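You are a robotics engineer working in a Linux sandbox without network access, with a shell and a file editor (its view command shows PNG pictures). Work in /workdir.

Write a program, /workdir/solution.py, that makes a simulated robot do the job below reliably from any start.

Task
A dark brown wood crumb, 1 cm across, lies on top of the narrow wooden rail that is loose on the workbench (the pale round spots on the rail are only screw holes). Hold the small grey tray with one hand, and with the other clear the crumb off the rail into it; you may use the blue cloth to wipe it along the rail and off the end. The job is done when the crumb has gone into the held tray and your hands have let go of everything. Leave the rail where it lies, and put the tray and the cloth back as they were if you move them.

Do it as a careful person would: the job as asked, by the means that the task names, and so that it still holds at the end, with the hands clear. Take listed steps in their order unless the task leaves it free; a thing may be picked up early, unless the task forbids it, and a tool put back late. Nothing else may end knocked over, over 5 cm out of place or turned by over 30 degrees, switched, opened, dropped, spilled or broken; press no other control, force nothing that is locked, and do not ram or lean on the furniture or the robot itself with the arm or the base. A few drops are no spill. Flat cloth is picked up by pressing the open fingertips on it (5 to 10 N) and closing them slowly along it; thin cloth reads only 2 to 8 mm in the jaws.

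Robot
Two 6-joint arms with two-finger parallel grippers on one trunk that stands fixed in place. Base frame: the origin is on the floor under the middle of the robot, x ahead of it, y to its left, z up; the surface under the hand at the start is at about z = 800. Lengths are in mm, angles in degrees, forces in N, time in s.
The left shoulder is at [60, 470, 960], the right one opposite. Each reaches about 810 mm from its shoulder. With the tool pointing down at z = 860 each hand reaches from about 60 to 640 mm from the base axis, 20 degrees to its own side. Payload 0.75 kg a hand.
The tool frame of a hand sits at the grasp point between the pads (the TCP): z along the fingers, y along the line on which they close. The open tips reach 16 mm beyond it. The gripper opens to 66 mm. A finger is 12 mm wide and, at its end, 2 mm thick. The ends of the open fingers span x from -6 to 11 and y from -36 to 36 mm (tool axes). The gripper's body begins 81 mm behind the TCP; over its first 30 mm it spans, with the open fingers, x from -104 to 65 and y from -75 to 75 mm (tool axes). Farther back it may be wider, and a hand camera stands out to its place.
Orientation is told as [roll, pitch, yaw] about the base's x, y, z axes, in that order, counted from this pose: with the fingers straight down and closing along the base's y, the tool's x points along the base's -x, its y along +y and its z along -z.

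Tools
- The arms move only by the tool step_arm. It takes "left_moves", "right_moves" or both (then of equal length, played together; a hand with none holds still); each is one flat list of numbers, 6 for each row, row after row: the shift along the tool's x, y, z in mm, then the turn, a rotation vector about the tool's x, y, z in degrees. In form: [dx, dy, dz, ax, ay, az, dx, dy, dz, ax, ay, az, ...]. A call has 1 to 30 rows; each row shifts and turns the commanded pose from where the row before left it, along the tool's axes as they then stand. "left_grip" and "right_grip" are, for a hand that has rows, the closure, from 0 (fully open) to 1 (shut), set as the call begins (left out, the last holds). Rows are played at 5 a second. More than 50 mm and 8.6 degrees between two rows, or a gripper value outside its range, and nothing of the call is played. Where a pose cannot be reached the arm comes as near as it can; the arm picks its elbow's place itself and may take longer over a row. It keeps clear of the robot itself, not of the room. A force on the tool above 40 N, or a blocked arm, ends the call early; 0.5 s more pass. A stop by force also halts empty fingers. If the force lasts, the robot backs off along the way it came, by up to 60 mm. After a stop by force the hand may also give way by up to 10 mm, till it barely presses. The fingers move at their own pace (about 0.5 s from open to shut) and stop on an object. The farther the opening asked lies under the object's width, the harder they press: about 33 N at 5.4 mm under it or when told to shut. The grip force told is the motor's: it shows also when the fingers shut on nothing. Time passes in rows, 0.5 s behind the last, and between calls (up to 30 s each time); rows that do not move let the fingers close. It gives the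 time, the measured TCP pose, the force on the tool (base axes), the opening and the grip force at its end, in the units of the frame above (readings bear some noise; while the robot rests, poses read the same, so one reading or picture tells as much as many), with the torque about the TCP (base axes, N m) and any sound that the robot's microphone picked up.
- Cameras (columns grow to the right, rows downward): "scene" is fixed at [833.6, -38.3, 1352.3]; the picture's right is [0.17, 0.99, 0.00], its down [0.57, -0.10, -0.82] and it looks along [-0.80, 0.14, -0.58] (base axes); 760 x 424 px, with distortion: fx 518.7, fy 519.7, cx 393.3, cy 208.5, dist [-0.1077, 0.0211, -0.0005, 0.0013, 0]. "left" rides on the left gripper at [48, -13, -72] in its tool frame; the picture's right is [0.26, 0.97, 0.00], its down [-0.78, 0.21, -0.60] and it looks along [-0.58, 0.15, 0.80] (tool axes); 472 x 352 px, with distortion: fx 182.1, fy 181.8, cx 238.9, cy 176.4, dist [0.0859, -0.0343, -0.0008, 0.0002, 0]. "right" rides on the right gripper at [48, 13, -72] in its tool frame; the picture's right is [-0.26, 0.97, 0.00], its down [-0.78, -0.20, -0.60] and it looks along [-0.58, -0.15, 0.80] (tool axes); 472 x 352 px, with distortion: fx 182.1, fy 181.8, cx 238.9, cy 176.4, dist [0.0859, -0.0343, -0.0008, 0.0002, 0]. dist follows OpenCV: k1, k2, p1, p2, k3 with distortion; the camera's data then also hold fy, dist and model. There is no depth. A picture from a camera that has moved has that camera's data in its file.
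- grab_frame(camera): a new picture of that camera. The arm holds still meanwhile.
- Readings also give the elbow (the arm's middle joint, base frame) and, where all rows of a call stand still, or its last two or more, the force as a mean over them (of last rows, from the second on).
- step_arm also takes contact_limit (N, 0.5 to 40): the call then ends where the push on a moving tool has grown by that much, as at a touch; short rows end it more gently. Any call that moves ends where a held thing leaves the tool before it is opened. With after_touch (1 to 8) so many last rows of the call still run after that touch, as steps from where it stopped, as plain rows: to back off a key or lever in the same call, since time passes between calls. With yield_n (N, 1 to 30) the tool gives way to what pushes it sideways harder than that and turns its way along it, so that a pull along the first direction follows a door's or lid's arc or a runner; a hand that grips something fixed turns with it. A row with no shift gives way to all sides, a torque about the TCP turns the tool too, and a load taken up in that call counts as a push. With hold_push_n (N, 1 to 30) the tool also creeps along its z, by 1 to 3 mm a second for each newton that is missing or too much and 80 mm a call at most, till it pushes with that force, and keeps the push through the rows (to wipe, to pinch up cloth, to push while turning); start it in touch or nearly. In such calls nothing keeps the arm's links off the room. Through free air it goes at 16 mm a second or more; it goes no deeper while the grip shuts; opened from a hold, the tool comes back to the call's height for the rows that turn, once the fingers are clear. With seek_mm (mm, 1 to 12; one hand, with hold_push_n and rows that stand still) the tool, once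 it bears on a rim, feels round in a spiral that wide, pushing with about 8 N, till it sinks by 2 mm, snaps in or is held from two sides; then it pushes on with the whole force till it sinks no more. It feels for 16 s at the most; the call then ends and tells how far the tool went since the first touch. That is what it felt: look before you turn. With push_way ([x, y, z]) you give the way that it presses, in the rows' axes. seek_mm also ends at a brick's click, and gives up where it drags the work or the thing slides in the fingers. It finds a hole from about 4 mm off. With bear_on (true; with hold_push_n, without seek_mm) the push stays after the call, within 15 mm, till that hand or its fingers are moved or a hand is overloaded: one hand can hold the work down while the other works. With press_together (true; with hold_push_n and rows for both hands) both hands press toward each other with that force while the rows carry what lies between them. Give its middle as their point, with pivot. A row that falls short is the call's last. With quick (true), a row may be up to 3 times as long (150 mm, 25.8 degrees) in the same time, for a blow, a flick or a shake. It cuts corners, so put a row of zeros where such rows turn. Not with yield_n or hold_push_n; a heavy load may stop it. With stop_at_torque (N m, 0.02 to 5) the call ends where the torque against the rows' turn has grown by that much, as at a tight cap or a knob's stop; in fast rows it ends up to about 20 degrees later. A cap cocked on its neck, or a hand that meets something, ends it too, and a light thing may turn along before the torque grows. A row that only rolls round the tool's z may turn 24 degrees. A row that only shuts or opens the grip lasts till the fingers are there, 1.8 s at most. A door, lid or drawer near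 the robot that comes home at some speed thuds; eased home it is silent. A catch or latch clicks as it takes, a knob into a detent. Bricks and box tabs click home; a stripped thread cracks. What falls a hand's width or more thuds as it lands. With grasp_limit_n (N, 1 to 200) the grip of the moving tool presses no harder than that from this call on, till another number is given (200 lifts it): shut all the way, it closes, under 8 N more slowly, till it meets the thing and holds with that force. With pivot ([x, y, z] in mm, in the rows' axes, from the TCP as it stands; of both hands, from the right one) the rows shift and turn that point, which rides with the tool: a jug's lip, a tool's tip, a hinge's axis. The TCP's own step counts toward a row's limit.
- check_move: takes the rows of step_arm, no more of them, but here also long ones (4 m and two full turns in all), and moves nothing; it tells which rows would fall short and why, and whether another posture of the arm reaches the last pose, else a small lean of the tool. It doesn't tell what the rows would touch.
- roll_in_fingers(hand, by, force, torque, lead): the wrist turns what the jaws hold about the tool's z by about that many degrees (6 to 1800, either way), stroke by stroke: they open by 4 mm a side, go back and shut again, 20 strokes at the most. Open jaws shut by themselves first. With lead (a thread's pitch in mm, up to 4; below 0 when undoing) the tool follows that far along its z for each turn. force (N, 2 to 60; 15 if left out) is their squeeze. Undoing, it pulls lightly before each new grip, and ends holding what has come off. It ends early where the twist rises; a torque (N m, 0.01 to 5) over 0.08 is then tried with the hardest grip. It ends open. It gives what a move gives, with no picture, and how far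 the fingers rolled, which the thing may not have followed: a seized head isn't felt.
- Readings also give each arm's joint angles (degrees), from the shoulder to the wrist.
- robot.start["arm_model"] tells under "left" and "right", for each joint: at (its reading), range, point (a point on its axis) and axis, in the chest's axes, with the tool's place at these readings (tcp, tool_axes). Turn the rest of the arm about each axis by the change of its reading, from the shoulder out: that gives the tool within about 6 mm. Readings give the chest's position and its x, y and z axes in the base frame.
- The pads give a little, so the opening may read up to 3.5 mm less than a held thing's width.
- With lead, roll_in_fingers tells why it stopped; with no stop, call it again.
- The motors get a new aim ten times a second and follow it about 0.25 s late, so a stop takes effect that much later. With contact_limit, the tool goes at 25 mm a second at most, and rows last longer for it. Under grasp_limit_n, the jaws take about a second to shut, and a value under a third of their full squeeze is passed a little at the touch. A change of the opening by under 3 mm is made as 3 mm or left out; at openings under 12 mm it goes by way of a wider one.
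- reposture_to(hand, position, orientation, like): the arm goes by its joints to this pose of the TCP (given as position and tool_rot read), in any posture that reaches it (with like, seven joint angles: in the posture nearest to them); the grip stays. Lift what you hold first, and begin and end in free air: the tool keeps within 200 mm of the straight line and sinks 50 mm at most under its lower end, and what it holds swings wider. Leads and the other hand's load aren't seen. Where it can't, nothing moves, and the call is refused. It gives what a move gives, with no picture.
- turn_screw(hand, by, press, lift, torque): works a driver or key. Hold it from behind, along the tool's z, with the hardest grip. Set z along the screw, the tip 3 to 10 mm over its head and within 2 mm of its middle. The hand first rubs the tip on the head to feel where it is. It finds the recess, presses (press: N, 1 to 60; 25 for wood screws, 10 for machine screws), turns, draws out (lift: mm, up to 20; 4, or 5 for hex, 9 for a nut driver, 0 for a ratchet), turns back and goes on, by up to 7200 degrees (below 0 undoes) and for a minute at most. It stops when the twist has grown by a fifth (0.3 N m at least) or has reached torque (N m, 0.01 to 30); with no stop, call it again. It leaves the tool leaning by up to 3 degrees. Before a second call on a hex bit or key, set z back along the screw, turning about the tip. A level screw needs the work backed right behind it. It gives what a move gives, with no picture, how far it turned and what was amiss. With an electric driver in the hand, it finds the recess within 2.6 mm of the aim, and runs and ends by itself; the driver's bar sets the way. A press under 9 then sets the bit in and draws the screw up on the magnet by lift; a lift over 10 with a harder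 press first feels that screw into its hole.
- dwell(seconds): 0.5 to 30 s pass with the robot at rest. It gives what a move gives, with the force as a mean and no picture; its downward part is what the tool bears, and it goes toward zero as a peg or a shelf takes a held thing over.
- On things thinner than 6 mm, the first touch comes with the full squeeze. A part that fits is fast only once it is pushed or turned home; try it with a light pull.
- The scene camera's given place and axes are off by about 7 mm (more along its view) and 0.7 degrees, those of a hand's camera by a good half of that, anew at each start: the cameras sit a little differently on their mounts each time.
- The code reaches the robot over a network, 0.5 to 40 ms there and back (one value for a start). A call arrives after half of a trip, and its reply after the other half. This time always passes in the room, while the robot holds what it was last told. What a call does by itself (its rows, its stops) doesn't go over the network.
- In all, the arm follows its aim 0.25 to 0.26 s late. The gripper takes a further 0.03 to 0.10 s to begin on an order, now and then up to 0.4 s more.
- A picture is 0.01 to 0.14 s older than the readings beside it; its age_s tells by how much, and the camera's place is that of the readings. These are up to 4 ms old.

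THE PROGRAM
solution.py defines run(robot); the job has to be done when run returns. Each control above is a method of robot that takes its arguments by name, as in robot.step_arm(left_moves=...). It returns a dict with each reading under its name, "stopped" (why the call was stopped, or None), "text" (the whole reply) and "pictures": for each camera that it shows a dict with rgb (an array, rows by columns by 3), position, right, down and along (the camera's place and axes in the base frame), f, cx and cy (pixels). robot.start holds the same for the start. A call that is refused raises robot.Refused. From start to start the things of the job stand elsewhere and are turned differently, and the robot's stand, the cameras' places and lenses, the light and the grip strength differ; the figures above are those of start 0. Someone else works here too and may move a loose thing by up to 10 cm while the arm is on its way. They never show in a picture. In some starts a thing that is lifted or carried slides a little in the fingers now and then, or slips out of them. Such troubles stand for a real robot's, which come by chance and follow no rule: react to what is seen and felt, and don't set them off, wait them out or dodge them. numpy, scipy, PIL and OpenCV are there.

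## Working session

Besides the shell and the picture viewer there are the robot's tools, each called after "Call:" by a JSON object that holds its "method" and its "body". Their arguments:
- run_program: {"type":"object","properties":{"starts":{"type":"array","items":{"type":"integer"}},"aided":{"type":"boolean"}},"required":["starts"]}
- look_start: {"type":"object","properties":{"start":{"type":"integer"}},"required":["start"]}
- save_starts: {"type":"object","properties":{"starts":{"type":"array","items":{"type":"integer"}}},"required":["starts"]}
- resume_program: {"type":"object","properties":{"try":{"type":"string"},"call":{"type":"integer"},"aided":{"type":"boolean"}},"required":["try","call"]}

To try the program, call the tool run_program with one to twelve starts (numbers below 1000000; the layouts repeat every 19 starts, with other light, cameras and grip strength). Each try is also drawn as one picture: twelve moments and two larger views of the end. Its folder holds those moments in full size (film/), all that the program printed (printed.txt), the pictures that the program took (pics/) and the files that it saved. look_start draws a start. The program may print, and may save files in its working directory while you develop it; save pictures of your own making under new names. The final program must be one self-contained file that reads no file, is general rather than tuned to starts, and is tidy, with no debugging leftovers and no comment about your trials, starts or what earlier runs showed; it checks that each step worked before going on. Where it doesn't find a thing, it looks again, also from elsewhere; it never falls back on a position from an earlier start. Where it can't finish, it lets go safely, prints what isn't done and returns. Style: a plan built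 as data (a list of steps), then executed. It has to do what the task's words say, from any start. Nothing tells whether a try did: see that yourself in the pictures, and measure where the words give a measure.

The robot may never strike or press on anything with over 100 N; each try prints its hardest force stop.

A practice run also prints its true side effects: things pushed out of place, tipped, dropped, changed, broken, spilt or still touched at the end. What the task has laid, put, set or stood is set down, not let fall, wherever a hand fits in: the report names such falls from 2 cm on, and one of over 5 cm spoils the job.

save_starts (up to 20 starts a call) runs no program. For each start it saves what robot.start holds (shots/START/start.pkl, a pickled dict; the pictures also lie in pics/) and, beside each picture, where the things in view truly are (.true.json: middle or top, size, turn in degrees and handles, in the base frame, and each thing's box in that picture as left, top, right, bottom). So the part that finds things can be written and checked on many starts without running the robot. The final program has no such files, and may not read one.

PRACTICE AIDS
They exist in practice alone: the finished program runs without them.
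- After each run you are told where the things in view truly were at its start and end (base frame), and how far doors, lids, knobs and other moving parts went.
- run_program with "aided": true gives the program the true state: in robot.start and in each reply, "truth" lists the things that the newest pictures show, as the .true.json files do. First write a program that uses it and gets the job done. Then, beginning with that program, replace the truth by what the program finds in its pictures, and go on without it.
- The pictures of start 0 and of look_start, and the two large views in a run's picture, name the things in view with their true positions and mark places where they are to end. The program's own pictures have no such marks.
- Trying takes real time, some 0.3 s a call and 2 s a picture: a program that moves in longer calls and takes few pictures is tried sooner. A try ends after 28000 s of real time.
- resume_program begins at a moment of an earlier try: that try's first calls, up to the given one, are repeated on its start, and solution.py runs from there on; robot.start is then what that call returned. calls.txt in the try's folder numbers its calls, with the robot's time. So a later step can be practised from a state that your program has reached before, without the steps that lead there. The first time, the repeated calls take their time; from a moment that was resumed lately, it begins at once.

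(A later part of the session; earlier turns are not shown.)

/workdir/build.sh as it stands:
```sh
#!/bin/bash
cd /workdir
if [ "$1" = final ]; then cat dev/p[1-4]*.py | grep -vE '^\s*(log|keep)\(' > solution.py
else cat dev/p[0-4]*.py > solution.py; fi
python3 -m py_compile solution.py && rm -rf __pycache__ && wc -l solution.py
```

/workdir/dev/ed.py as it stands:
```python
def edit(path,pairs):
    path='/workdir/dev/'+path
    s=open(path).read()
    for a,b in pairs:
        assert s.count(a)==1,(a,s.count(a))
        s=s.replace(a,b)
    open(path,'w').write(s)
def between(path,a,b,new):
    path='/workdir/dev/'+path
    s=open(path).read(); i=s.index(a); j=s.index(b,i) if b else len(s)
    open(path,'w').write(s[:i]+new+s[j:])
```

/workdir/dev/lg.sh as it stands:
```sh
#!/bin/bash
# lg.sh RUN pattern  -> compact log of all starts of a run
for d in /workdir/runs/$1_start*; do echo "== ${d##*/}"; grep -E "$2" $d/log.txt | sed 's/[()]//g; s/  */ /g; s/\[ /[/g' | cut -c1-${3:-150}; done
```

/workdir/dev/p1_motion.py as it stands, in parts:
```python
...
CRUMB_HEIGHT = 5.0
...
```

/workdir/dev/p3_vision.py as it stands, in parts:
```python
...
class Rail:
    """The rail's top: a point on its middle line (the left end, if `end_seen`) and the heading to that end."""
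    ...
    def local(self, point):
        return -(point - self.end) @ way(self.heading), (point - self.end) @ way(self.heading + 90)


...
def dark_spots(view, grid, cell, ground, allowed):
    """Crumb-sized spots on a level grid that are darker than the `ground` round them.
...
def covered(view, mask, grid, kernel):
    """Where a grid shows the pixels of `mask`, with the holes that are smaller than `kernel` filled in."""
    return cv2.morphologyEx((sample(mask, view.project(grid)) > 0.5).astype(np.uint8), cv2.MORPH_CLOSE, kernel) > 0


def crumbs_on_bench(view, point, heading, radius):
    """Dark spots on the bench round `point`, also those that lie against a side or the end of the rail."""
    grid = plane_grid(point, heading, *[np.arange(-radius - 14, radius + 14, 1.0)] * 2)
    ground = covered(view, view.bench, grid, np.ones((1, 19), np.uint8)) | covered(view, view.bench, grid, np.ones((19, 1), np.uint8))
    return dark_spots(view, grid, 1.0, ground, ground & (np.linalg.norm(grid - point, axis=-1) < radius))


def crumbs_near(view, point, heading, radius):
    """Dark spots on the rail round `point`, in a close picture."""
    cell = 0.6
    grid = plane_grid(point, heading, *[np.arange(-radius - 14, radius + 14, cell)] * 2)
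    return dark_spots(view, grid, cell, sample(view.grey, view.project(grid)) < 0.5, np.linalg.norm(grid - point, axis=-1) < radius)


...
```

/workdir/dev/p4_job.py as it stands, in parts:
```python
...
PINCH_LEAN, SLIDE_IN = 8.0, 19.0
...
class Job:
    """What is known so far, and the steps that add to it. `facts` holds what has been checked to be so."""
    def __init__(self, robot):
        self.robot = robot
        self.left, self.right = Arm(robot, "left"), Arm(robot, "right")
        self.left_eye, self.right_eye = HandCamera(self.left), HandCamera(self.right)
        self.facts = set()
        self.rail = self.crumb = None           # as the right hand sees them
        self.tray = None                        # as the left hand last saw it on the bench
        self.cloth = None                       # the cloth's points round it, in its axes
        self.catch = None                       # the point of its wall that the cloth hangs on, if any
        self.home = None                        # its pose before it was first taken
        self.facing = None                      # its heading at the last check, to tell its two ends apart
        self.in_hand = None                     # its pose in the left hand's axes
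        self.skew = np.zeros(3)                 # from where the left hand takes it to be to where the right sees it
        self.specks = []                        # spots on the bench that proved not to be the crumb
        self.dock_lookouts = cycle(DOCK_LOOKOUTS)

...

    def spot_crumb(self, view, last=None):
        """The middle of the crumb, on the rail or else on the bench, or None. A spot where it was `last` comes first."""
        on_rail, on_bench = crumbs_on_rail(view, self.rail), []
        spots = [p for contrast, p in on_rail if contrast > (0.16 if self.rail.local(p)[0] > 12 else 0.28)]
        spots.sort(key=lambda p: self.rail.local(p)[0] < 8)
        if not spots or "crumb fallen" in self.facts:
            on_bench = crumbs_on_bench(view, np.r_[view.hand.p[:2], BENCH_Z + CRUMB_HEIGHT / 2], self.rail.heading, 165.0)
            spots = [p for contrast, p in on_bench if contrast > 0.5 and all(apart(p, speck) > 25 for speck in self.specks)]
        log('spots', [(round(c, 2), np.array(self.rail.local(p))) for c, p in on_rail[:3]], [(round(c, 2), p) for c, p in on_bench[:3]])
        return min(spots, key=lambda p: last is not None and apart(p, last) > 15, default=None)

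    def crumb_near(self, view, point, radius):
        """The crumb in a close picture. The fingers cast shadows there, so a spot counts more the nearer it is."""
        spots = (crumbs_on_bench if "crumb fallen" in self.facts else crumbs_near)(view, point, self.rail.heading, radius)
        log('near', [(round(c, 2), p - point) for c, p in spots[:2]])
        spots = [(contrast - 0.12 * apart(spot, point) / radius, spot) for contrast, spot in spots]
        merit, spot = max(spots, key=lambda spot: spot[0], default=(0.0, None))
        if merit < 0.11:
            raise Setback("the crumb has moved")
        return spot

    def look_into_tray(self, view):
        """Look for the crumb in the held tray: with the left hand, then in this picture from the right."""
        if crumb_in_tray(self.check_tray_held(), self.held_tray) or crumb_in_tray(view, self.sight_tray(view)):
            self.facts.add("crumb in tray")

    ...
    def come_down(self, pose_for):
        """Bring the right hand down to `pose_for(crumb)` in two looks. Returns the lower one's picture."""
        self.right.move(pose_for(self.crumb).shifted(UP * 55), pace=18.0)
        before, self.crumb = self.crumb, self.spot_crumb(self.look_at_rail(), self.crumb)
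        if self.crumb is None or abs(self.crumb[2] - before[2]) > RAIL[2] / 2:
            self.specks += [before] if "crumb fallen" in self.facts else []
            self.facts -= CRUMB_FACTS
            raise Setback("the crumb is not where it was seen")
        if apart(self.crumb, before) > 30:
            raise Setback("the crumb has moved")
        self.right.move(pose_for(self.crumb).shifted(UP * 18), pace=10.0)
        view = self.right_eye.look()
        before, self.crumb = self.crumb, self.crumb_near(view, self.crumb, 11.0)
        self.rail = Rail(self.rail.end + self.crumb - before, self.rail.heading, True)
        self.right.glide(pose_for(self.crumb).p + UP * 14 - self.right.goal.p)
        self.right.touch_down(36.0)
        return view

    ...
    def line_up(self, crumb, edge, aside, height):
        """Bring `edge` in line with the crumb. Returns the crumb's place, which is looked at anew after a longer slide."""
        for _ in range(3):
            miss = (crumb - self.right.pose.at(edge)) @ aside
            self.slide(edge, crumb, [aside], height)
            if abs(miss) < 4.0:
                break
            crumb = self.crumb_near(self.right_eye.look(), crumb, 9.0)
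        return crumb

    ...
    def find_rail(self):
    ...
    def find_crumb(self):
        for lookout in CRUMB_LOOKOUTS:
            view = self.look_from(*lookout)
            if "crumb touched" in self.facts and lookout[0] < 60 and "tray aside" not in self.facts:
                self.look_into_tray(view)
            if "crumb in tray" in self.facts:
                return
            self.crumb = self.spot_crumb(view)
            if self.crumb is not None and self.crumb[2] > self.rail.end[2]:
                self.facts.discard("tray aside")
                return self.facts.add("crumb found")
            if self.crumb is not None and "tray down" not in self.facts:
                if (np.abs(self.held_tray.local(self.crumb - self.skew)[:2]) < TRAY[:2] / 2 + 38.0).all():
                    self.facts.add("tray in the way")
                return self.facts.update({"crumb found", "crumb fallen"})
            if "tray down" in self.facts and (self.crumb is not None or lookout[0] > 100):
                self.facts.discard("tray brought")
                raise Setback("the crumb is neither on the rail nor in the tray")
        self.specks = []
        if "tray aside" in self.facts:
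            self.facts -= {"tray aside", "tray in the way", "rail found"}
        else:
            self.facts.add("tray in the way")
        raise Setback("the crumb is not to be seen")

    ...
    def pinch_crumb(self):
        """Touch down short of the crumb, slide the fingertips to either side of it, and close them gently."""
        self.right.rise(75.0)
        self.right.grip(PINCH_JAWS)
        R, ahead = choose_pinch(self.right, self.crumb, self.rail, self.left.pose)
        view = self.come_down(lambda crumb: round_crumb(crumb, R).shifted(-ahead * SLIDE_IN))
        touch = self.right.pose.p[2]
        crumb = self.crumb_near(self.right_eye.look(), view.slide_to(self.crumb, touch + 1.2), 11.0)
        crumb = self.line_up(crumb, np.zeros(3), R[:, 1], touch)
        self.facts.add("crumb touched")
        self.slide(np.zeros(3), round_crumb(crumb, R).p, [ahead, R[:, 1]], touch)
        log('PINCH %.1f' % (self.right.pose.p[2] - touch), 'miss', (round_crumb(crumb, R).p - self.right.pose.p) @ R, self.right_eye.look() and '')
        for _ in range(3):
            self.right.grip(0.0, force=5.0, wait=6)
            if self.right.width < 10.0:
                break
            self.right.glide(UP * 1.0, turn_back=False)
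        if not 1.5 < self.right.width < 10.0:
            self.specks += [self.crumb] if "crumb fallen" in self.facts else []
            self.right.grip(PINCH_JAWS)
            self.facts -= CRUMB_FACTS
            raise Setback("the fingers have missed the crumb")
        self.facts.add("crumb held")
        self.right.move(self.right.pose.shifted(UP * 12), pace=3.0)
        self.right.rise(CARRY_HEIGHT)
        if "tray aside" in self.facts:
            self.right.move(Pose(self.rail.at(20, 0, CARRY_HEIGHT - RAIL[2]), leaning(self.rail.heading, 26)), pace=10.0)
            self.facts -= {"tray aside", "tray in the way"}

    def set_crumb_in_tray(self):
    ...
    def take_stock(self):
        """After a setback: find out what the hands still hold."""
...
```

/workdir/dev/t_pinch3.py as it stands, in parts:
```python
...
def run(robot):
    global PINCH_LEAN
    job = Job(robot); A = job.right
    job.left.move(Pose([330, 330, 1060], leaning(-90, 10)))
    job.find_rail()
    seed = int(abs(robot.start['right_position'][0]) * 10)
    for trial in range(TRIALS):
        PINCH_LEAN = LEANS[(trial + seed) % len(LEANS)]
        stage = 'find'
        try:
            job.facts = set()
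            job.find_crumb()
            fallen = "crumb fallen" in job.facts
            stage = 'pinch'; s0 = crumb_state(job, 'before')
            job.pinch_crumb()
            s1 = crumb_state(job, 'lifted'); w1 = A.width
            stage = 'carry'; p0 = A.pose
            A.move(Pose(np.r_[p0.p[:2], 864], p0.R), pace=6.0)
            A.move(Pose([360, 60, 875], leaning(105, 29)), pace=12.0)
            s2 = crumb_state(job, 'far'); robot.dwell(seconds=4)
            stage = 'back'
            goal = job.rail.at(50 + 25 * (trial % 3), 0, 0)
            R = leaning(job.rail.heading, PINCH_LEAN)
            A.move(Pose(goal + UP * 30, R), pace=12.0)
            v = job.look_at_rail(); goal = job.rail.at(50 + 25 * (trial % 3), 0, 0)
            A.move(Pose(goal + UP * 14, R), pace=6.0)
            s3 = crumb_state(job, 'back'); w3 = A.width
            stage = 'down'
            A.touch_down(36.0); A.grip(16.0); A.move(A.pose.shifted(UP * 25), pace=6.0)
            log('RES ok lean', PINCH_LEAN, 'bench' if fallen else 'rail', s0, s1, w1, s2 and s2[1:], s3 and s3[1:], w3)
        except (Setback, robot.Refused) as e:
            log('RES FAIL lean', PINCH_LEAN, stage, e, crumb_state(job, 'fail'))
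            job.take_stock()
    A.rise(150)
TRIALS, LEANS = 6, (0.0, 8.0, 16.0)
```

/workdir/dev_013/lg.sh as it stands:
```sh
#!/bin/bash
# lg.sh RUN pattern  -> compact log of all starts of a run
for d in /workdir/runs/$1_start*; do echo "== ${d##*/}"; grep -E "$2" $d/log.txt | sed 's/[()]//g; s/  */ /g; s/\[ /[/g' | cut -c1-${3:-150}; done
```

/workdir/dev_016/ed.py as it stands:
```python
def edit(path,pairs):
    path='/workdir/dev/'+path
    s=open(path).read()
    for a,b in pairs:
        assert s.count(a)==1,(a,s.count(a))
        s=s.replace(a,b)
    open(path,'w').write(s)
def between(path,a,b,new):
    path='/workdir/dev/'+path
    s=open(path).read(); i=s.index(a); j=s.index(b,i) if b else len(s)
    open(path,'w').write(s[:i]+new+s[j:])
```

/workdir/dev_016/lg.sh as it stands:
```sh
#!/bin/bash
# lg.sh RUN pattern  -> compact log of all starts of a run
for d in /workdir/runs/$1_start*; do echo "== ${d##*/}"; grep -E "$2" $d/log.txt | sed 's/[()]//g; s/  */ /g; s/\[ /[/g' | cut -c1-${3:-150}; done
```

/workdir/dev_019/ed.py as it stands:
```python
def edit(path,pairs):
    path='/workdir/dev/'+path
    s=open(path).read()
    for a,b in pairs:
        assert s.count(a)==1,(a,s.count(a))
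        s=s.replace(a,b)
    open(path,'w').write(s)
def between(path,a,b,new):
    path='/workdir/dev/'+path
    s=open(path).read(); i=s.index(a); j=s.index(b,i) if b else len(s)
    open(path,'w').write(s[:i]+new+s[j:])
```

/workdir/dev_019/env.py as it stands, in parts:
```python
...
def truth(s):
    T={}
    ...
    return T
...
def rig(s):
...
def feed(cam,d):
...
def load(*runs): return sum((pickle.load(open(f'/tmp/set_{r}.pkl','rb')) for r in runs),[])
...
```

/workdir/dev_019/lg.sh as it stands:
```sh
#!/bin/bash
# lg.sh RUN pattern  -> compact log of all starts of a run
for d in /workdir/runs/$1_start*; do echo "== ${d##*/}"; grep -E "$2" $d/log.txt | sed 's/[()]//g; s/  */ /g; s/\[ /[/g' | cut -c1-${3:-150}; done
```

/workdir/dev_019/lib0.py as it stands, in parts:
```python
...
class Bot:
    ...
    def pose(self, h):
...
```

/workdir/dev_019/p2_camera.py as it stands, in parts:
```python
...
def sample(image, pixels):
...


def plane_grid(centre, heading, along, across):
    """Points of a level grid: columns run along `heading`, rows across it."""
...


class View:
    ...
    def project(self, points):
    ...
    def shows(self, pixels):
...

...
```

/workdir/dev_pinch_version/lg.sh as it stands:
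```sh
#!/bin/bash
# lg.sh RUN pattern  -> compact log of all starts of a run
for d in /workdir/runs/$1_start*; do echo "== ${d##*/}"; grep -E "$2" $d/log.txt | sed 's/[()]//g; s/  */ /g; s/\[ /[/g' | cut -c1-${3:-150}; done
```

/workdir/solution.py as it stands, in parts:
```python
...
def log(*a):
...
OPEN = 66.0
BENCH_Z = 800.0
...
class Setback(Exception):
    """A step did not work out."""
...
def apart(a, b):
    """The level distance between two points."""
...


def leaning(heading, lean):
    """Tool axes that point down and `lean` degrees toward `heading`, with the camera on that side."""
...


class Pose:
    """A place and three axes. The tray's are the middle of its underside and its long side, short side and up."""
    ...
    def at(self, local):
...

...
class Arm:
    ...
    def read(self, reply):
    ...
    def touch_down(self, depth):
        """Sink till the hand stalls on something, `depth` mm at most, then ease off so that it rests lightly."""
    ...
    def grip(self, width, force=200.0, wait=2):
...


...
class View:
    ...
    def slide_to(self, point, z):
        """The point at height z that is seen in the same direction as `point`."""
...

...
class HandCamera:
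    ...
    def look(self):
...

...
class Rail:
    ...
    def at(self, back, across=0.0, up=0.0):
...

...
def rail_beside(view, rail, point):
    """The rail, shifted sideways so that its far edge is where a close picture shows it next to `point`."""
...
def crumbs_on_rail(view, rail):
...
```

View /tmp/a.png

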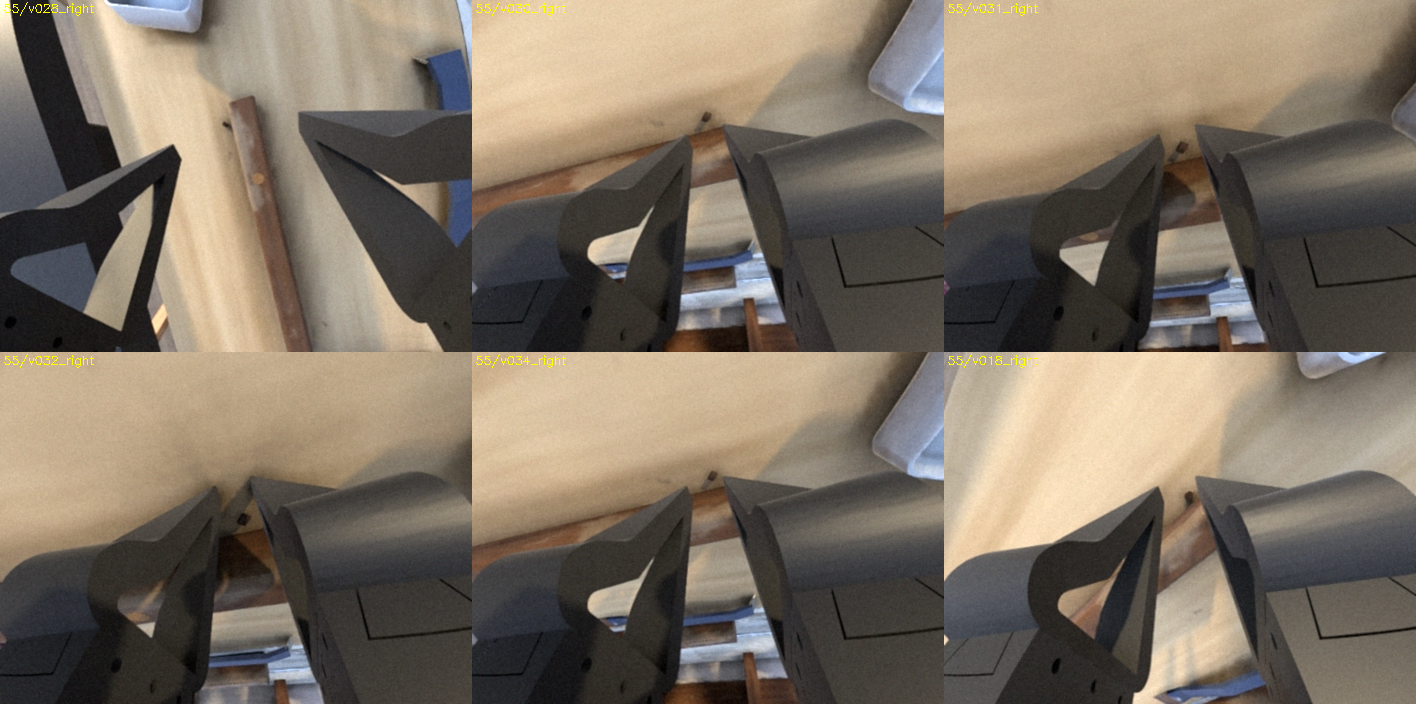

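```bash
cd /workdir; python3 - <<'E'
exec(open('dev/ed.py').read())
between('p4_job.py','    def crumb_near','    def look_into_tray','''    def crumb_near(self, view, point, radius, may_be_hidden=False):
        """The crumb in a close picture. The fingers cast shadows there, so a spot counts more the nearer it is."""
        spots = (crumbs_on_bench if "crumb fallen" in self.facts else crumbs_near)(view, point, self.rail.heading, radius)
        log('near', [(round(c, 2), p - point) for c, p in spots[:2]])
        spots = [(contrast - 0.12 * apart(spot, point) / radius, spot) for contrast, spot in spots]
        merit, spot = max(spots + [(0.11, None)], key=lambda spot: spot[0])
        if spot is None and not may_be_hidden:
            raise Setback("the crumb has moved")
        return point if spot is None else spot

''')
edit('p4_job.py',[
("crumb = self.crumb_near(self.right_eye.look(), crumb, 9.0)","crumb = self.crumb_near(self.right_eye.look(), crumb, 9.0, may_be_hidden=True)"),
("crumb = self.crumb_near(self.right_eye.look(), view.slide_to(self.crumb, touch + 1.2), 11.0)","crumb = self.crumb_near(self.right_eye.look(), view.slide_to(self.crumb, touch + 1.2), 8.0, may_be_hidden=True)"),
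('''        on_rail, on_bench = crumbs_on_rail(view, self.rail), []
''','''        def as_before(spot):
            return last is not None and apart(spot, last) < 15

        on_rail, on_bench = crumbs_on_rail(view, self.rail), []
'''),
('''            spots = [p for contrast, p in on_bench if contrast > 0.5 and all(apart(p, speck) > 25 for speck in self.specks)]
''','''            spots = [p for contrast, p in on_bench if contrast > (0.25 if as_before(p) else 0.5)]
            spots = [p for p in spots if all(apart(p, speck) > 25 for speck in self.specks)]
'''),
("        return min(spots, key=lambda p: last is not None and apart(p, last) > 15, default=None)","        return max(spots, key=as_before, default=None)"),
])
edit('t_pinch3.py',[
("        PINCH_LEAN = LEANS[(trial + seed) % len(LEANS)]\n","        F = FORCES[(trial + seed) % len(FORCES)]\n"),
("            job.pinch_crumb()\n","            job.force = F; job.pinch_crumb()\n"),
("log('RES ok lean', PINCH_LEAN,","log('RES ok F', F,"),
("log('RES FAIL lean', PINCH_LEAN, stage, e,","log('RES FAIL F', F, stage, e, A.pose.p.round(),"),
("TRIALS, LEANS = 6, (0.0, 8.0, 16.0)","TRIALS, FORCES = 6, (1.5, 14.0)"),
("            job.facts = set()\n","            job.facts = set(); job.in_hand = Pose([0, 0, 300.], np.eye(3))\n"),
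("    job.find_rail()\n","""    job.find_rail()
    rise = A.move
    def move(goal, pace=25.0, about=(0, 0, 0)):
        if pace == 3.0:
            A.grip(0.0, force=job.force, wait=4); r = robot.dwell(seconds=0.5); log('RES   squeeze', r['right_gripper_force'], r['right_gripper_width'])
        rise(goal, pace, about)
    A.move = move
"""),
])
E
cat dev/p[0-4]*.py dev/t_pinch3.py > solution.py; python3 -m py_compile solution.py
```

```text
(no output)
```

Call:
{"method": "run_program", "body": {"starts": [17,34,53,55], "aided": true}}

```text
start 17: the program ran to its end; ended at 330 s after 307 calls; force stops 0; side effects: none; picture: runs/024_start17/film.png
truly, at the start (base frame, mm): screw tray middle [323.0, 132.0, 816.0], turned 24.0 degrees; bung chip middle [420.0, -80.0, 840.0], turned 90.0 degrees; aft toe rail middle [420.0, -350.0, 819.0], turned 90.0 degrees; flat pry bar middle [625.0, -181.0, 812.0], turned 90.0 degrees; microfibre cloth middle [449.0, 350.0, 803.0], its own corners [[636.0, 206.0, 804.0], [593.0, 527.0, 803.0], [272.0, 489.0, 804.0], [316.0, 172.0, 807.0]], 100% lying open; toe rail screw middle [688.0, 12.0, 807.0], turned 90.0 degrees; battery pack middle [530.0, -440.0, 822.0], turned 180.0 degrees
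truly, at the end (base frame, mm): screw tray middle [323.0, 132.0, 816.0], turned 24.0 degrees; bung chip middle [424.0, -119.0, 841.0], turned 88.0 degrees; flat pry bar middle [625.0, -181.0, 812.0], turned 90.0 degrees; aft toe rail middle [421.0, -346.0, 819.0], turned 90.0 degrees; microfibre cloth middle [449.0, 350.0, 803.0], its own corners [[636.0, 206.0, 804.0], [593.0, 527.0, 803.0], [272.0, 489.0, 804.0], [316.0, 172.0, 807.0]], 100% lying open; long screwdriver middle [745.0, -31.0, 813.0], turned -92.0 degrees; forward toe rail middle [688.0, -402.0, 819.0], turned 90.0 degrees
truly, parts that move: spare pack release button slides from 0 (shut) to 4 (open) mm: -0 at the start, -0 to -0 on the way, -0 at the end

start 34: the program ran to its end; ended at 343 s after 317 calls; force stops 0; side effects: none; picture: runs/024_start34/film.png
truly, at the start (base frame, mm): screw tray middle [328.0, 136.0, 816.0], turned -102.0 degrees; bung chip middle [420.0, -80.0, 840.0], turned 90.0 degrees; aft toe rail middle [420.0, -350.0, 819.0], turned 90.0 degrees; flat pry bar middle [625.0, -181.0, 812.0], turned 90.0 degrees; microfibre cloth middle [449.0, 350.0, 803.0], its own corners [[637.0, 206.0, 804.0], [593.0, 527.0, 803.0], [272.0, 488.0, 804.0], [318.0, 170.0, 807.0]], 100% lying open; toe rail screw middle [688.0, 12.0, 807.0], turned 90.0 degrees
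truly, at the end (base frame, mm): screw tray middle [328.0, 136.0, 816.0], turned -102.0 degrees; bung chip middle [419.0, -125.0, 840.0], turned 89.0 degrees; aft toe rail middle [419.0, -344.0, 819.0], turned 90.0 degrees; flat pry bar middle [625.0, -181.0, 812.0], turned 90.0 degrees; microfibre cloth middle [449.0, 350.0, 803.0], its own corners [[637.0, 206.0, 804.0], [593.0, 527.0, 803.0], [272.0, 488.0, 804.0], [318.0, 170.0, 807.0]], 100% lying open; long screwdriver middle [745.0, -31.0, 813.0], turned -92.0 degrees; forward toe rail middle [688.0, -402.0, 819.0], turned 90.0 degrees
truly, parts that move: spare pack release button slides from 0 (shut) to 4 (open) mm: -0 at the start, -0 to -0 on the way, -0 at the end

start 53: the program ran to its end; ended at 280 s after 276 calls; force stops 1, the hardest at 40 N; side effects: none; picture: runs/024_start53/film.png
truly, at the start (base frame, mm): screw tray middle [328.0, 136.0, 816.0], turned -102.0 degrees; bung chip middle [420.0, -80.0, 840.0], turned 90.0 degrees; aft toe rail middle [420.0, -350.0, 819.0], turned 90.0 degrees; flat pry bar middle [625.0, -181.0, 812.0], turned 90.0 degrees; microfibre cloth middle [449.0, 350.0, 803.0], its own corners [[637.0, 206.0, 804.0], [593.0, 527.0, 803.0], [272.0, 488.0, 804.0], [318.0, 170.0, 807.0]], 100% lying open; toe rail screw middle [688.0, 12.0, 807.0], turned 90.0 degrees
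truly, at the end (base frame, mm): screw tray middle [316.0, 179.0, 821.0], turned -119.0 degrees; bung chip middle [375.0, 131.0, 802.0], turned 63.0 degrees; microfibre cloth middle [449.0, 352.0, 803.0], its own corners [[635.0, 206.0, 805.0], [593.0, 527.0, 803.0], [272.0, 488.0, 804.0], [319.0, 214.0, 816.0]], 99% lying open; toe rail screw middle [688.0, 12.0, 807.0], turned 90.0 degrees; toe rail screw middle [688.0, 243.0, 807.0], turned 90.0 degrees; flat pry bar middle [625.0, -181.0, 812.0], turned 90.0 degrees
truly, parts that move: spare pack release button slides from 0 (shut) to 4 (open) mm: -0 at the start, -0 to -0 on the way, -0 at the end
Setback: the crumb has slipped out of the fingers

start 55: the program ran to its end; ended at 315 s after 300 calls; force stops 0; side effects: none; picture: runs/024_start55/film.png
truly, at the start (base frame, mm): screw tray middle [323.0, 132.0, 816.0], turned 24.0 degrees; bung chip middle [420.0, -80.0, 840.0], turned 90.0 degrees; flat pry bar middle [625.0, -181.0, 812.0], turned 90.0 degrees; aft toe rail middle [420.0, -350.0, 819.0], turned 90.0 degrees; microfibre cloth middle [449.0, 351.0, 803.0], its own corners [[636.0, 206.0, 804.0], [593.0, 527.0, 803.0], [272.0, 489.0, 804.0], [316.0, 172.0, 807.0]], 100% lying open; toe rail screw middle [688.0, 12.0, 807.0], turned 90.0 degrees
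truly, at the end (base frame, mm): screw tray middle [323.0, 132.0, 816.0], turned 24.0 degrees; bung chip middle [420.0, -124.0, 841.0], turned -93.0 degrees; flat pry bar middle [625.0, -181.0, 812.0], turned 90.0 degrees; aft toe rail middle [420.0, -347.0, 819.0], turned 90.0 degrees; microfibre cloth middle [449.0, 351.0, 803.0], its own corners [[636.0, 206.0, 804.0], [593.0, 527.0, 803.0], [272.0, 489.0, 804.0], [316.0, 172.0, 807.0]], 100% lying open; long screwdriver middle [745.0, -31.0, 813.0], turned -92.0 degrees; forward toe rail middle [688.0, -402.0, 819.0], turned 90.0 degrees
truly, parts that move: spare pack release button slides from 0 (shut) to 4 (open) mm: -0 at the start, -0 to -0 on the way, -0 at the end
Setback: the crumb has slipped out of the fingers
```

```bash
cd /workdir; dev/lg.sh 024 'RES|STOP' 170 | sed 's/\.0,/,/g; s/\.0\]/]/g; s/right hand: the held thing.*/left tool/; s/the right hand was stopped on its way//'
```

```text
== 024_start17
RES squeeze 12.7 4.3
RES ok F 14.0 rail [420, -80, 840], 90, 0 [421, -79, 864], 87, 2 4.6 103, 20 88, 3 4.3
RES squeeze 4.1 4.8
RES ok F 1.5 rail [424, -74, 840], 88, 0 [425, -72, 865], 86, 1 4.8 102, 21 89, 1 5.0
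RES squeeze 12.6 4.3
RES ok F 14.0 rail [424, -99, 840], 89, 0 [423, -99, 865], 87, 2 4.3 103, 20 87, 2 4.3
RES squeeze 4.5 4.8
RES ok F 1.5 rail [425, -126, 841], 87, 2 [425, -125, 864], 87, 1 4.8 102, 19 86, 3 4.6
RES squeeze 12.7 4.3
RES ok F 14.0 rail [425, -71, 840], 87, 0 [426, -70, 864], 87, 2 4.3 103, 20 88, 2 4.3
RES squeeze 4.1 5.0
RES ok F 1.5 rail [424, -97, 840], 88, 0 [423, -98, 865], 88, 3 5.0 104, 20 88, 2 4.6
== 024_start34
RES squeeze 4.1 6.4
RES ok F 1.5 rail [420, -80, 840], 90, 0 [419, -78, 870], 92, 58 6.4 105, 63 92, 60 6.0
RES squeeze 12.2 4.4
RES ok F 14.0 rail [417, -73, 840], 80, 96 [414, -74, 871], 89, 90 4.4 102, 88 90, 89 4.4
RES squeeze 3.9 4.8
RES ok F 1.5 rail [419, -102, 840], 90, 96 [415, -103, 866], 89, 90 4.8 102, 89 89, 89 4.8
RES squeeze 12.5 4.4
RES ok F 14.0 rail [419, -129, 840], 91, 96 [416, -130, 866], 90, 89 4.4 102, 88 89, 89 4.4
RES squeeze 4.1 4.8
RES ok F 1.5 rail [421, -71, 840], 89, 96 [419, -73, 868], 89, 90 4.8 101, 89 89, 90 4.8
RES squeeze 12.6 4.0
RES ok F 14.0 rail [419, -101, 840], 90, 96 [418, -104, 871], 88, 12 4.4 100, 33 88, 13 4.4
== 024_start53
RES squeeze 3.5 4.8
RES ok F 1.5 rail [420, -80, 840], 90, 0 [419, -77, 866], 88, 2 4.8 101, 20 89, 1 4.8
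RES squeeze 12.5 4.2
RES ok F 14.0 rail [423, -74, 840], 90, 0 [422, -75, 864], 86, 2 4.2 99, 20 87, 2 4.2
RES squeeze 3.7 4.8
STOP right stopped in row 19 left tool
RES FAIL F 1.5 carry  [359. 61. 873.] [380, 134, 802], 87, 96
RES FAIL F 14.0 pinch the fingers have missed the crumb [288. 69. 801.] [380, 134, 802], 87, 96
RES FAIL F 1.5 pinch the fingers have missed the crumb [379. 137. 805.] [375, 131, 802], 63, 96
STOP right stopped in row 6 right hand: the force on the tool passed its limit at 40 N the readings are from after the stop; the commanded pose is now the measured one
RES FAIL F 14.0 pinch  [327. 92. 801.] [375, 131, 802], 63, 96
== 024_start55
RES squeeze 12.4 4.3
RES ok F 14.0 rail [420, -80, 840], 90, 0 [421, -80, 864], 86, 1 4.3 103, 20 89, 2 4.3
RES squeeze 3.8 4.7
RES ok F 1.5 rail [423, -74, 840], 89, 0 [423, -74, 865], 88, 7 4.9 104, 14 90, 7 4.9
RES squeeze 14.3 4.1
STOP right stopped in row 16 left tool
RES FAIL F 14.0 carry  [372. 33. 870.] [337, 23, 802], 30, 0
RES squeeze 13.1 6.5
RES ok F 1.5 bench [337, 23, 802], 30, 0 [336, 22, 863], 22, 9 6.5 -17, 21 -39, 9 6.5
RES squeeze 14.6 6.3
RES ok F 14.0 rail [425, -76, 840], -41, 0 [424, -76, 863], -45, 5 6.3 -75, 30 -90, 11 4.1
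RES squeeze 3.0 4.9
RES ok F 1.5 rail [422, -97, 840], -96, 0 [422, -98, 865], -94, 4 4.9 -77, 22 -93, 4 4.9
```

```bash
cd /workdir; ./build.sh; python3 - <<'E'
exec(open('/workdir/dev/env.py').read())
from multiprocessing import Pool
def one(d):
    s=int(d.split('start')[1]); out=[]
    cams=rig(s if s<19 else s%19)
    if s>=19:
        cams['right'].open_views=[]
    for f in sorted(glob.glob(d+'/v*_right.pkl'))[:70]:
        e=pickle.load(open(f,'rb')); v=feed(cams['right'],e)
        T={t['name']:t for t in e['truth'] or []}
        c=np.array(T['bung chip']['centre']) if 'bung chip' in T else np.zeros(3)
        if v.hand.p[2]<850: continue
        for k,p in crumbs_on_bench(v,np.r_[v.hand.p[:2],802.5],90,165.):
            if k>0.3:
                u=v.project(p[None]); true=apart(v.slide_to(p,c[2]) if c[2]>790 else p,c)<16
                out.append((f[14:-10],true,c[2]>820,k,float(sample(v.blue,u)[0]),float(sample(v.red,u)[0]),float(sample(v.light,u)[0]),p[:2].round()))
    return out
ds=['/workdir/runs/'+r for r in '024_start53 024_start55 023_start55 023_start17 022_start34 021_start17 021_start11 020_start17 020_start15 016_start3'.split()]
with Pool(8) as p: R=sum(p.map(one,ds),[])
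pickle.dump(R,open('/tmp/specks.pkl','wb'))
A=np.array([r[3:7] for r in R if r[1] and not r[2]])
np.set_printoptions(precision=2)
print('true',len(A)); print(np.percentile(A,[0,5,25,50,75,95,100],axis=0))
for r in R:
    if not r[1] and r[3]>0.42: print(r[0],'%.2f %.2f %.2f %.2f'%r[3:7],r[7])
E
```

```text
1355 solution.py
true 105
[[ 0.45 -0.29 -0.   -1.98]
 [ 0.52 -0.24  0.02 -1.89]
 [ 0.79 -0.14  0.06 -1.69]
 [ 0.89 -0.02  0.1  -1.36]
 [ 1.02  0.02  0.16 -1.16]
 [ 1.24  0.05  0.19 -1.03]
 [ 1.4   0.1   0.23 -0.93]]
024_start53/v010 0.50 -0.02 0.04 -0.80 [237.  64.]
024_start53/v020 0.57 -0.03 0.04 -0.82 [236.  63.]
024_start53/v030 0.60 -0.00 0.04 -0.83 [236.  64.]
024_start53/v034 0.54 0.18 0.01 -0.84 [287.  70.]
024_start53/v034 0.43 0.07 0.02 -0.81 [236. -19.]
024_start53/v035 0.51 0.16 0.02 -0.80 [286.  70.]
024_start53/v044 0.52 0.19 0.04 -0.84 [282.  89.]
024_start53/v045 0.44 -0.07 0.05 -1.26 [619. -39.]
024_start53/v058 0.42 -0.06 0.06 -1.23 [619. -39.]
024_start53/v059 0.57 0.09 0.05 -1.10 [324.  91.]
024_start53/v060 0.55 0.10 0.03 -1.08 [324.  92.]
024_start53/v061 0.51 0.00 0.07 -0.97 [234.  79.]
024_start55/v010 0.43 0.13 0.05 -0.75 [292.  74.]
024_start55/v030 0.64 -0.05 -0.00 -0.87 [226.  59.]
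024_start55/v030 0.48 0.08 0.01 -0.75 [291.  74.]
024_start55/v033 0.44 -0.01 0.02 -1.11 [390. 118.]
024_start55/v033 0.43 0.09 0.00 -1.05 [356. 103.]
024_start55/v037 0.49 0.09 0.04 -0.94 [294.  75.]
024_start55/v038 0.46 0.02 -0.02 -0.91 [391. 117.]
024_start55/v049 0.69 -0.02 0.03 -0.91 [225.  70.]
024_start55/v049 0.55 0.10 0.02 -0.90 [294.  75.]
024_start55/v049 0.42 0.02 0.02 -0.93 [391. 117.]
024_start55/v059 0.61 -0.02 0.03 -0.88 [226.  70.]
024_start55/v059 0.48 0.11 0.01 -0.76 [293.  74.]
024_start55/v059 0.46 0.08 0.03 -1.03 [359. 103.]
023_start55/v082 0.48 0.04 0.06 -1.26 [613. -38.]
023_start17/v038 0.49 0.04 0.02 -1.30 [611. -41.]
023_start17/v075 0.46 0.07 0.03 -1.11 [610. -40.]
023_start17/v100 0.44 0.10 0.02 -1.32 [612. -42.]
022_start34/v019 0.43 0.06 0.05 -0.78 [229.  49.]
022_start34/v031 0.56 0.05 0.04 -0.89 [226. 169.]
021_start17/v010 0.54 0.10 0.03 -0.88 [290.  72.]
021_start17/v018 0.46 0.11 0.02 -0.82 [292.  70.]
021_start17/v018 0.45 0.08 0.01 -1.04 [322.  84.]
021_start17/v028 0.47 0.11 0.00 -0.73 [291.  70.]
021_start17/v028 0.46 0.10 0.01 -1.05 [353.  98.]
021_start17/v028 0.43 0.05 0.01 -0.99 [385. 112.]
021_start17/v046 0.44 0.09 0.02 -0.75 [293.  71.]
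021_start11/v001 0.56 0.20 0.06 -0.61 [487. -80.]
021_start11/v001 0.52 0.11 0.02 -0.58 [256. -83.]
021_start11/v003 0.46 0.13 0.03 -0.80 [341.  14.]
021_start11/v005 0.57 0.09 0.03 -0.95 [338.  13.]
021_start11/v006 0.53 0.06 0.02 -0.99 [334.  15.]
021_start11/v006 0.48 0.04 0.04 -1.25 [361.  48.]
021_start11/v009 0.70 0.05 0.02 -1.19 [336.  19.]
021_start11/v009 0.45 0.03 0.03 -1.26 [348.  34.]
021_start11/v009 0.43 0.03 -0.00 -1.20 [356.  44.]
021_start11/v011 0.54 0.02 0.01 -1.19 [375.  66.]
021_start11/v011 0.50 0.08 0.02 -0.85 [336.  17.]
021_start11/v011 0.46 0.06 -0.01 -1.17 [347.  31.]
021_start11/v011 0.44 0.05 0.01 -1.14 [357.  42.]
021_start11/v015 0.56 0.12 0.00 -1.09 [340.  19.]
021_start11/v016 0.61 0.08 0.04 -1.30 [338.  21.]
021_start11/v016 0.46 0.03 0.03 -1.32 [348.  32.]
021_start11/v019 0.56 0.08 0.05 -1.11 [337.  22.]
021_start11/v019 0.53 0.04 0.00 -1.32 [344.  31.]
021_start11/v019 0.52 -0.01 0.02 -1.40 [358.  48.]
021_start11/v020 0.48 0.01 0.02 -0.94 [239.  58.]
021_start11/v021 0.69 0.07 0.05 -1.24 [337.  20.]
021_start11/v022 0.52 0.09 0.03 -1.25 [337.  21.]
021_start11/v025 0.64 0.11 0.05 -1.12 [338.  12.]
021_start11/v026 0.68 0.09 0.04 -1.23 [338.  17.]
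021_start11/v029 0.52 0.06 0.02 -1.09 [333.  16.]
021_start11/v029 0.47 0.03 0.04 -1.32 [347.  32.]
021_start11/v030 0.47 -0.01 0.01 -0.88 [239.  60.]
021_start11/v031 0.53 0.07 0.02 -0.96 [339.  25.]
021_start11/v031 0.49 -0.01 0.00 -0.88 [241.  37.]
021_start11/v031 0.48 0.02 0.00 -1.13 [372.  66.]
021_start11/v032 0.48 0.15 0.01 -0.85 [343.  15.]
020_start17/v013 0.71 0.02 0.01 -1.65 [618. -46.]
020_start17/v018 0.66 0.04 0.03 -1.55 [617. -46.]
020_start17/v021 0.87 -0.01 -0.01 -1.86 [618. -46.]
020_start17/v026 0.74 0.01 0.04 -1.64 [618. -47.]
020_start17/v045 0.48 0.16 0.03 -0.81 [288.  72.]
016_start3/v017 0.48 0.14 0.01 -0.97 [428.  34.]
016_start3/v019 0.42 0.16 0.04 -0.81 [425.  42.]
016_start3/v020 0.42 0.08 -0.03 -1.15 [436.  41.]
016_start3/v041 0.47 0.13 -0.02 -1.17 [427.  97.]
016_start3/v042 0.64 0.22 0.10 -0.96 [363. 237.]
016_start3/v048 0.44 0.19 0.01 -0.91 [425.  85.]
016_start3/v051 0.52 -0.32 0.03 -0.94 [ 269. -268.]
016_start3/v054 0.42 0.14 0.00 -0.83 [415.  92.]
016_start3/v063 0.43 0.18 0.01 -0.88 [422.  84.]
016_start3/v065 0.54 0.12 0.03 -1.20 [663.  15.]
016_start3/v066 0.49 -0.35 0.06 -0.96 [ 269. -269.]
016_start3/v069 0.46 0.14 0.02 -0.95 [417.  92.]
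016_start3/v079 0.44 0.13 0.01 -0.87 [418.  91.]
016_start3/v081 0.46 0.17 -0.01 -0.94 [420.  96.]
016_start3/v083 0.45 0.16 0.02 -0.91 [423.  83.]
016_start3/v086 0.46 -0.31 0.03 -0.92 [ 270. -268.]
016_start3/v089 0.76 0.03 0.05 -1.57 [485. -69.]
016_start3/v089 0.45 0.14 0.04 -0.89 [418.  91.]
016_start3/v091 0.45 0.18 0.03 -1.05 [423.  95.]
016_start3/v096 0.44 0.15 0.01 -0.93 [419.  96.]
```

```bash
cd /workdir; python3 - <<'E'
exec(open('dev/ed.py').read())
between('p3_vision.py','def crumbs_on_bench','def crumbs_near','''def crumbs_on_bench(view, point, rail, radius):
    """Dark spots round `point` that have bare bench all round them, or lie against a side or the end of the rail."""
    grid = plane_grid(point, rail.heading, *[np.arange(-radius - 14, radius + 14, 1.0)] * 2)
    ground = covered(view, view.bench, grid, np.ones((1, 19), np.uint8)) | covered(view, view.bench, grid, np.ones((19, 1), np.uint8))
    bare = ndimage.distance_transform_edt(ground | ~view.shows(view.project(grid))) > 11
    back, across = rail.local(grid)
    by_rail = (back > -22) & (np.abs(across) < 45)
    return dark_spots(view, grid, 1.0, ground, ground & (bare | by_rail) & (np.linalg.norm(grid - point, axis=-1) < radius))


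''')
edit('p3_vision.py',[("def crumbs_near(view, point, heading, radius):","def crumbs_near(view, point, rail, radius):"),
("    grid = plane_grid(point, heading, *[np.arange(-radius - 14, radius + 14, cell)] * 2)","    grid = plane_grid(point, rail.heading, *[np.arange(-radius - 14, radius + 14, cell)] * 2)")])
edit('p4_job.py',[("BENCH_Z + CRUMB_HEIGHT / 2], self.rail.heading, 165.0)","BENCH_Z + CRUMB_HEIGHT / 2], self.rail, 165.0)"),
("(view, point, self.rail.heading, radius)","(view, point, self.rail, radius)")])
E
cat > dev/specks.py <<'E'
exec(open('/workdir/dev/env.py').read())
from multiprocessing import Pool
def one(d):
    s=int(d.split('start')[1]); out=[]
    cams=rig(s%19); r=truth(s%19)['aft toe rail']['centre']; rail=Rail(np.array([r[0],r[1]+320.5,838.]),90,True)
    if s>=19: cams['right'].open_views=[]
    for f in sorted(glob.glob(d+'/v*_right.pkl'))[:70]:
        e=pickle.load(open(f,'rb')); v=feed(cams['right'],e)
        T={t['name']:t for t in e['truth'] or []}
        c=np.array(T['bung chip']['centre']) if 'bung chip' in T else np.zeros(3)
        if v.hand.p[2]<850: continue
        for k,p in crumbs_on_bench(v,np.r_[v.hand.p[:2],802.5],rail,165.):
            if k>0.3:
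                u=v.project(p[None]); true=apart(v.slide_to(p,c[2]) if c[2]>790 else p,c)<16
                out.append((f[14:-10],true,c[2]>820,k,float(sample(v.blue,u)[0]),float(sample(v.red,u)[0]),float(sample(v.light,u)[0]),p[:2].round()))
    return out
ds=['/workdir/runs/'+r for r in '024_start53 024_start55 023_start55 023_start17 022_start34 021_start17 021_start11 020_start17 020_start15 016_start3'.split()]
with Pool(8) as p: R=sum(p.map(one,ds),[])
A=np.array([r[3:7] for r in R if r[1] and not r[2]])
np.set_printoptions(precision=2)
print('true',len(A), np.percentile(A[:,0],[0,5,25,50]))
for r in R:
    if not r[1] and r[3]>0.45: print(r[0],'%.2f %.2f %.2f %.2f'%r[3:7],r[7])
E
python3 dev/specks.py; sed 's/[()]//g; s/  */ /g; s/\[ /[/g' runs/023_start17/log.txt | grep -B4 "not where it was seen" | grep spots | cut -c1-150
```

```text
true 99 [0.45 0.53 0.79 0.9 ]
020_start17/v013 0.54 -0.02 0.00 -1.41 [611. -39.]
020_start17/v021 0.59 -0.03 0.04 -1.45 [611. -39.]
020_start17/v026 0.47 -0.09 0.00 -1.30 [610. -40.]
016_start3/v017 0.48 0.14 0.01 -0.97 [428.  34.]
016_start3/v051 0.52 -0.32 0.03 -0.94 [ 269. -268.]
016_start3/v066 0.49 -0.35 0.06 -0.96 [ 269. -269.]
016_start3/v086 0.46 -0.31 0.03 -0.92 [ 270. -268.]
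016_start3/v089 0.76 0.03 0.05 -1.57 [485. -69.]
spots [0.08, [97.3, -4.5], 0.06, [87.2, 8.7], 0.06, [47.8, -13.3]] [0.11, [503.8, -130.1, 802.5], 0.07, [440.3, -157.6, 802.5], 0.07, [409.1, -118.5, 
spots [0.07, [60.7, -11.5], 0.06, [89.6, -11.1], 0.05, [97. , -3.3]] [0.11, [503.9, -130.1, 802.5], 0.1, [436.4, -119.6, 802.5], 0.07, [409.6, -119.1,
spots [] [0.35, [607.2, -43.6, 802.5], 0.21, [635.9, -32.5, 802.5], 0.1, [613.4, -32.6, 802.5]]
spots [0.07, [46. , -13.3], 0.07, [96.4, -3.9], 0.06, [86.4, 9. ]] [0.11, [503.7, -130.1, 802.5], 0.06, [408.4, -116.7, 802.5], 0.06, [507.1, -145.2, 
spots [0.07, [96.8, -3.8], 0.06, [87.4, 9.4], 0.06, [65.4, -12.3]] [0.11, [503.6, -130.1, 802.5], 0.07, [408.7, -118.7, 802.5], 0.06, [507.2, -145.6, 
```

```bash
cd /workdir; python3 - <<'E'
exec(open('dev/ed.py').read())
between('p4_job.py','    def spot_crumb','    def crumb_near','''    def spot_crumb(self, view, last=None):
        """The middle of the crumb, on the rail or else on the bench, or None. A spot where it was `last` comes first."""
        def as_before(spot):
            return last is not None and apart(spot, last) < 15

        def untried(spot):
            return sum(apart(spot, speck) < 20 for speck in self.specks) < 2

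        on_rail, on_bench = crumbs_on_rail(view, self.rail), []
        spots = [p for contrast, p in on_rail if contrast > (0.16 if self.rail.local(p)[0] > 12 else 0.28) and untried(p)]
        spots.sort(key=lambda p: self.rail.local(p)[0] < 8)
        if not spots or "crumb fallen" in self.facts:
            on_bench = crumbs_on_bench(view, np.r_[view.hand.p[:2], BENCH_Z + CRUMB_HEIGHT / 2], self.rail, 165.0)
            spots = [p for contrast, p in on_bench if contrast > (0.3 if as_before(p) else 0.55) and untried(p)]
        log('spots', [(round(c, 2), np.array(self.rail.local(p))) for c, p in on_rail[:3]], [(round(c, 2), p) for c, p in on_bench[:3]])
        return max(spots, key=as_before, default=None)

''')
edit('p4_job.py',[
('''            self.specks += [before] if "crumb fallen" in self.facts else []
''','''            self.specks.append(before)
'''),
('''            self.specks += [self.crumb] if "crumb fallen" in self.facts else []
''','''            self.specks.append(self.crumb)
'''),
("# spots on the bench that proved not to be the crumb","# spots that were taken for the crumb in vain"),
('''            self.facts -= {"tray aside", "tray in the way", "rail found"}
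''','''            self.facts -= {"tray aside", "tray in the way"}
'''),
])
E
cat > dev/t_off.py <<'E'

# ---- dev harness: move the crumb off centre first, then do the job
job_run = run
def run(robot):
    rng = np.random.default_rng(int(abs(robot.start['right_position'][0]) * 10) + SEED)
    job = Job(robot); A = job.right
    job.left.move(Pose([380, 270, 1060], leaning(-90, 30)))
    job.find_rail(); job.in_hand = Pose([0, 0, 300.], np.eye(3))
    try:
        job.find_crumb(); job.pinch_crumb()
        back, across, twist = rng.uniform(15, 140), rng.choice([-1, 1]) * rng.uniform(5, 8), rng.uniform(-15, 60)
        log('PRELUDE', round(back), round(across, 1), round(twist))
        R = leaning(job.rail.heading + twist, 8)
        A.move(Pose(job.rail.at(back, across, 24), R), pace=10.0)
        v = A and job.right_eye.look(); rail = rail_beside(v, job.rail, job.rail.at(back))
        A.move(Pose(rail.at(back, across, 14) - R @ [3, 0, 0], R), pace=6.0)
        A.touch_down(36.0); A.grip(16.0); A.rise(90)
    except Setback as e:
        log('PRELUDE failed', e); job.take_stock()
    A.grip(OPEN)
    job.facts, job.in_hand, job.specks = set(), None, []
    globals()['Job'] = lambda robot: job
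    job_run(robot)
SEED = 0
E
cat dev/p[0-4]*.py dev/t_off.py > solution.py; python3 -m py_compile solution.py
```

```text
(no output)
```

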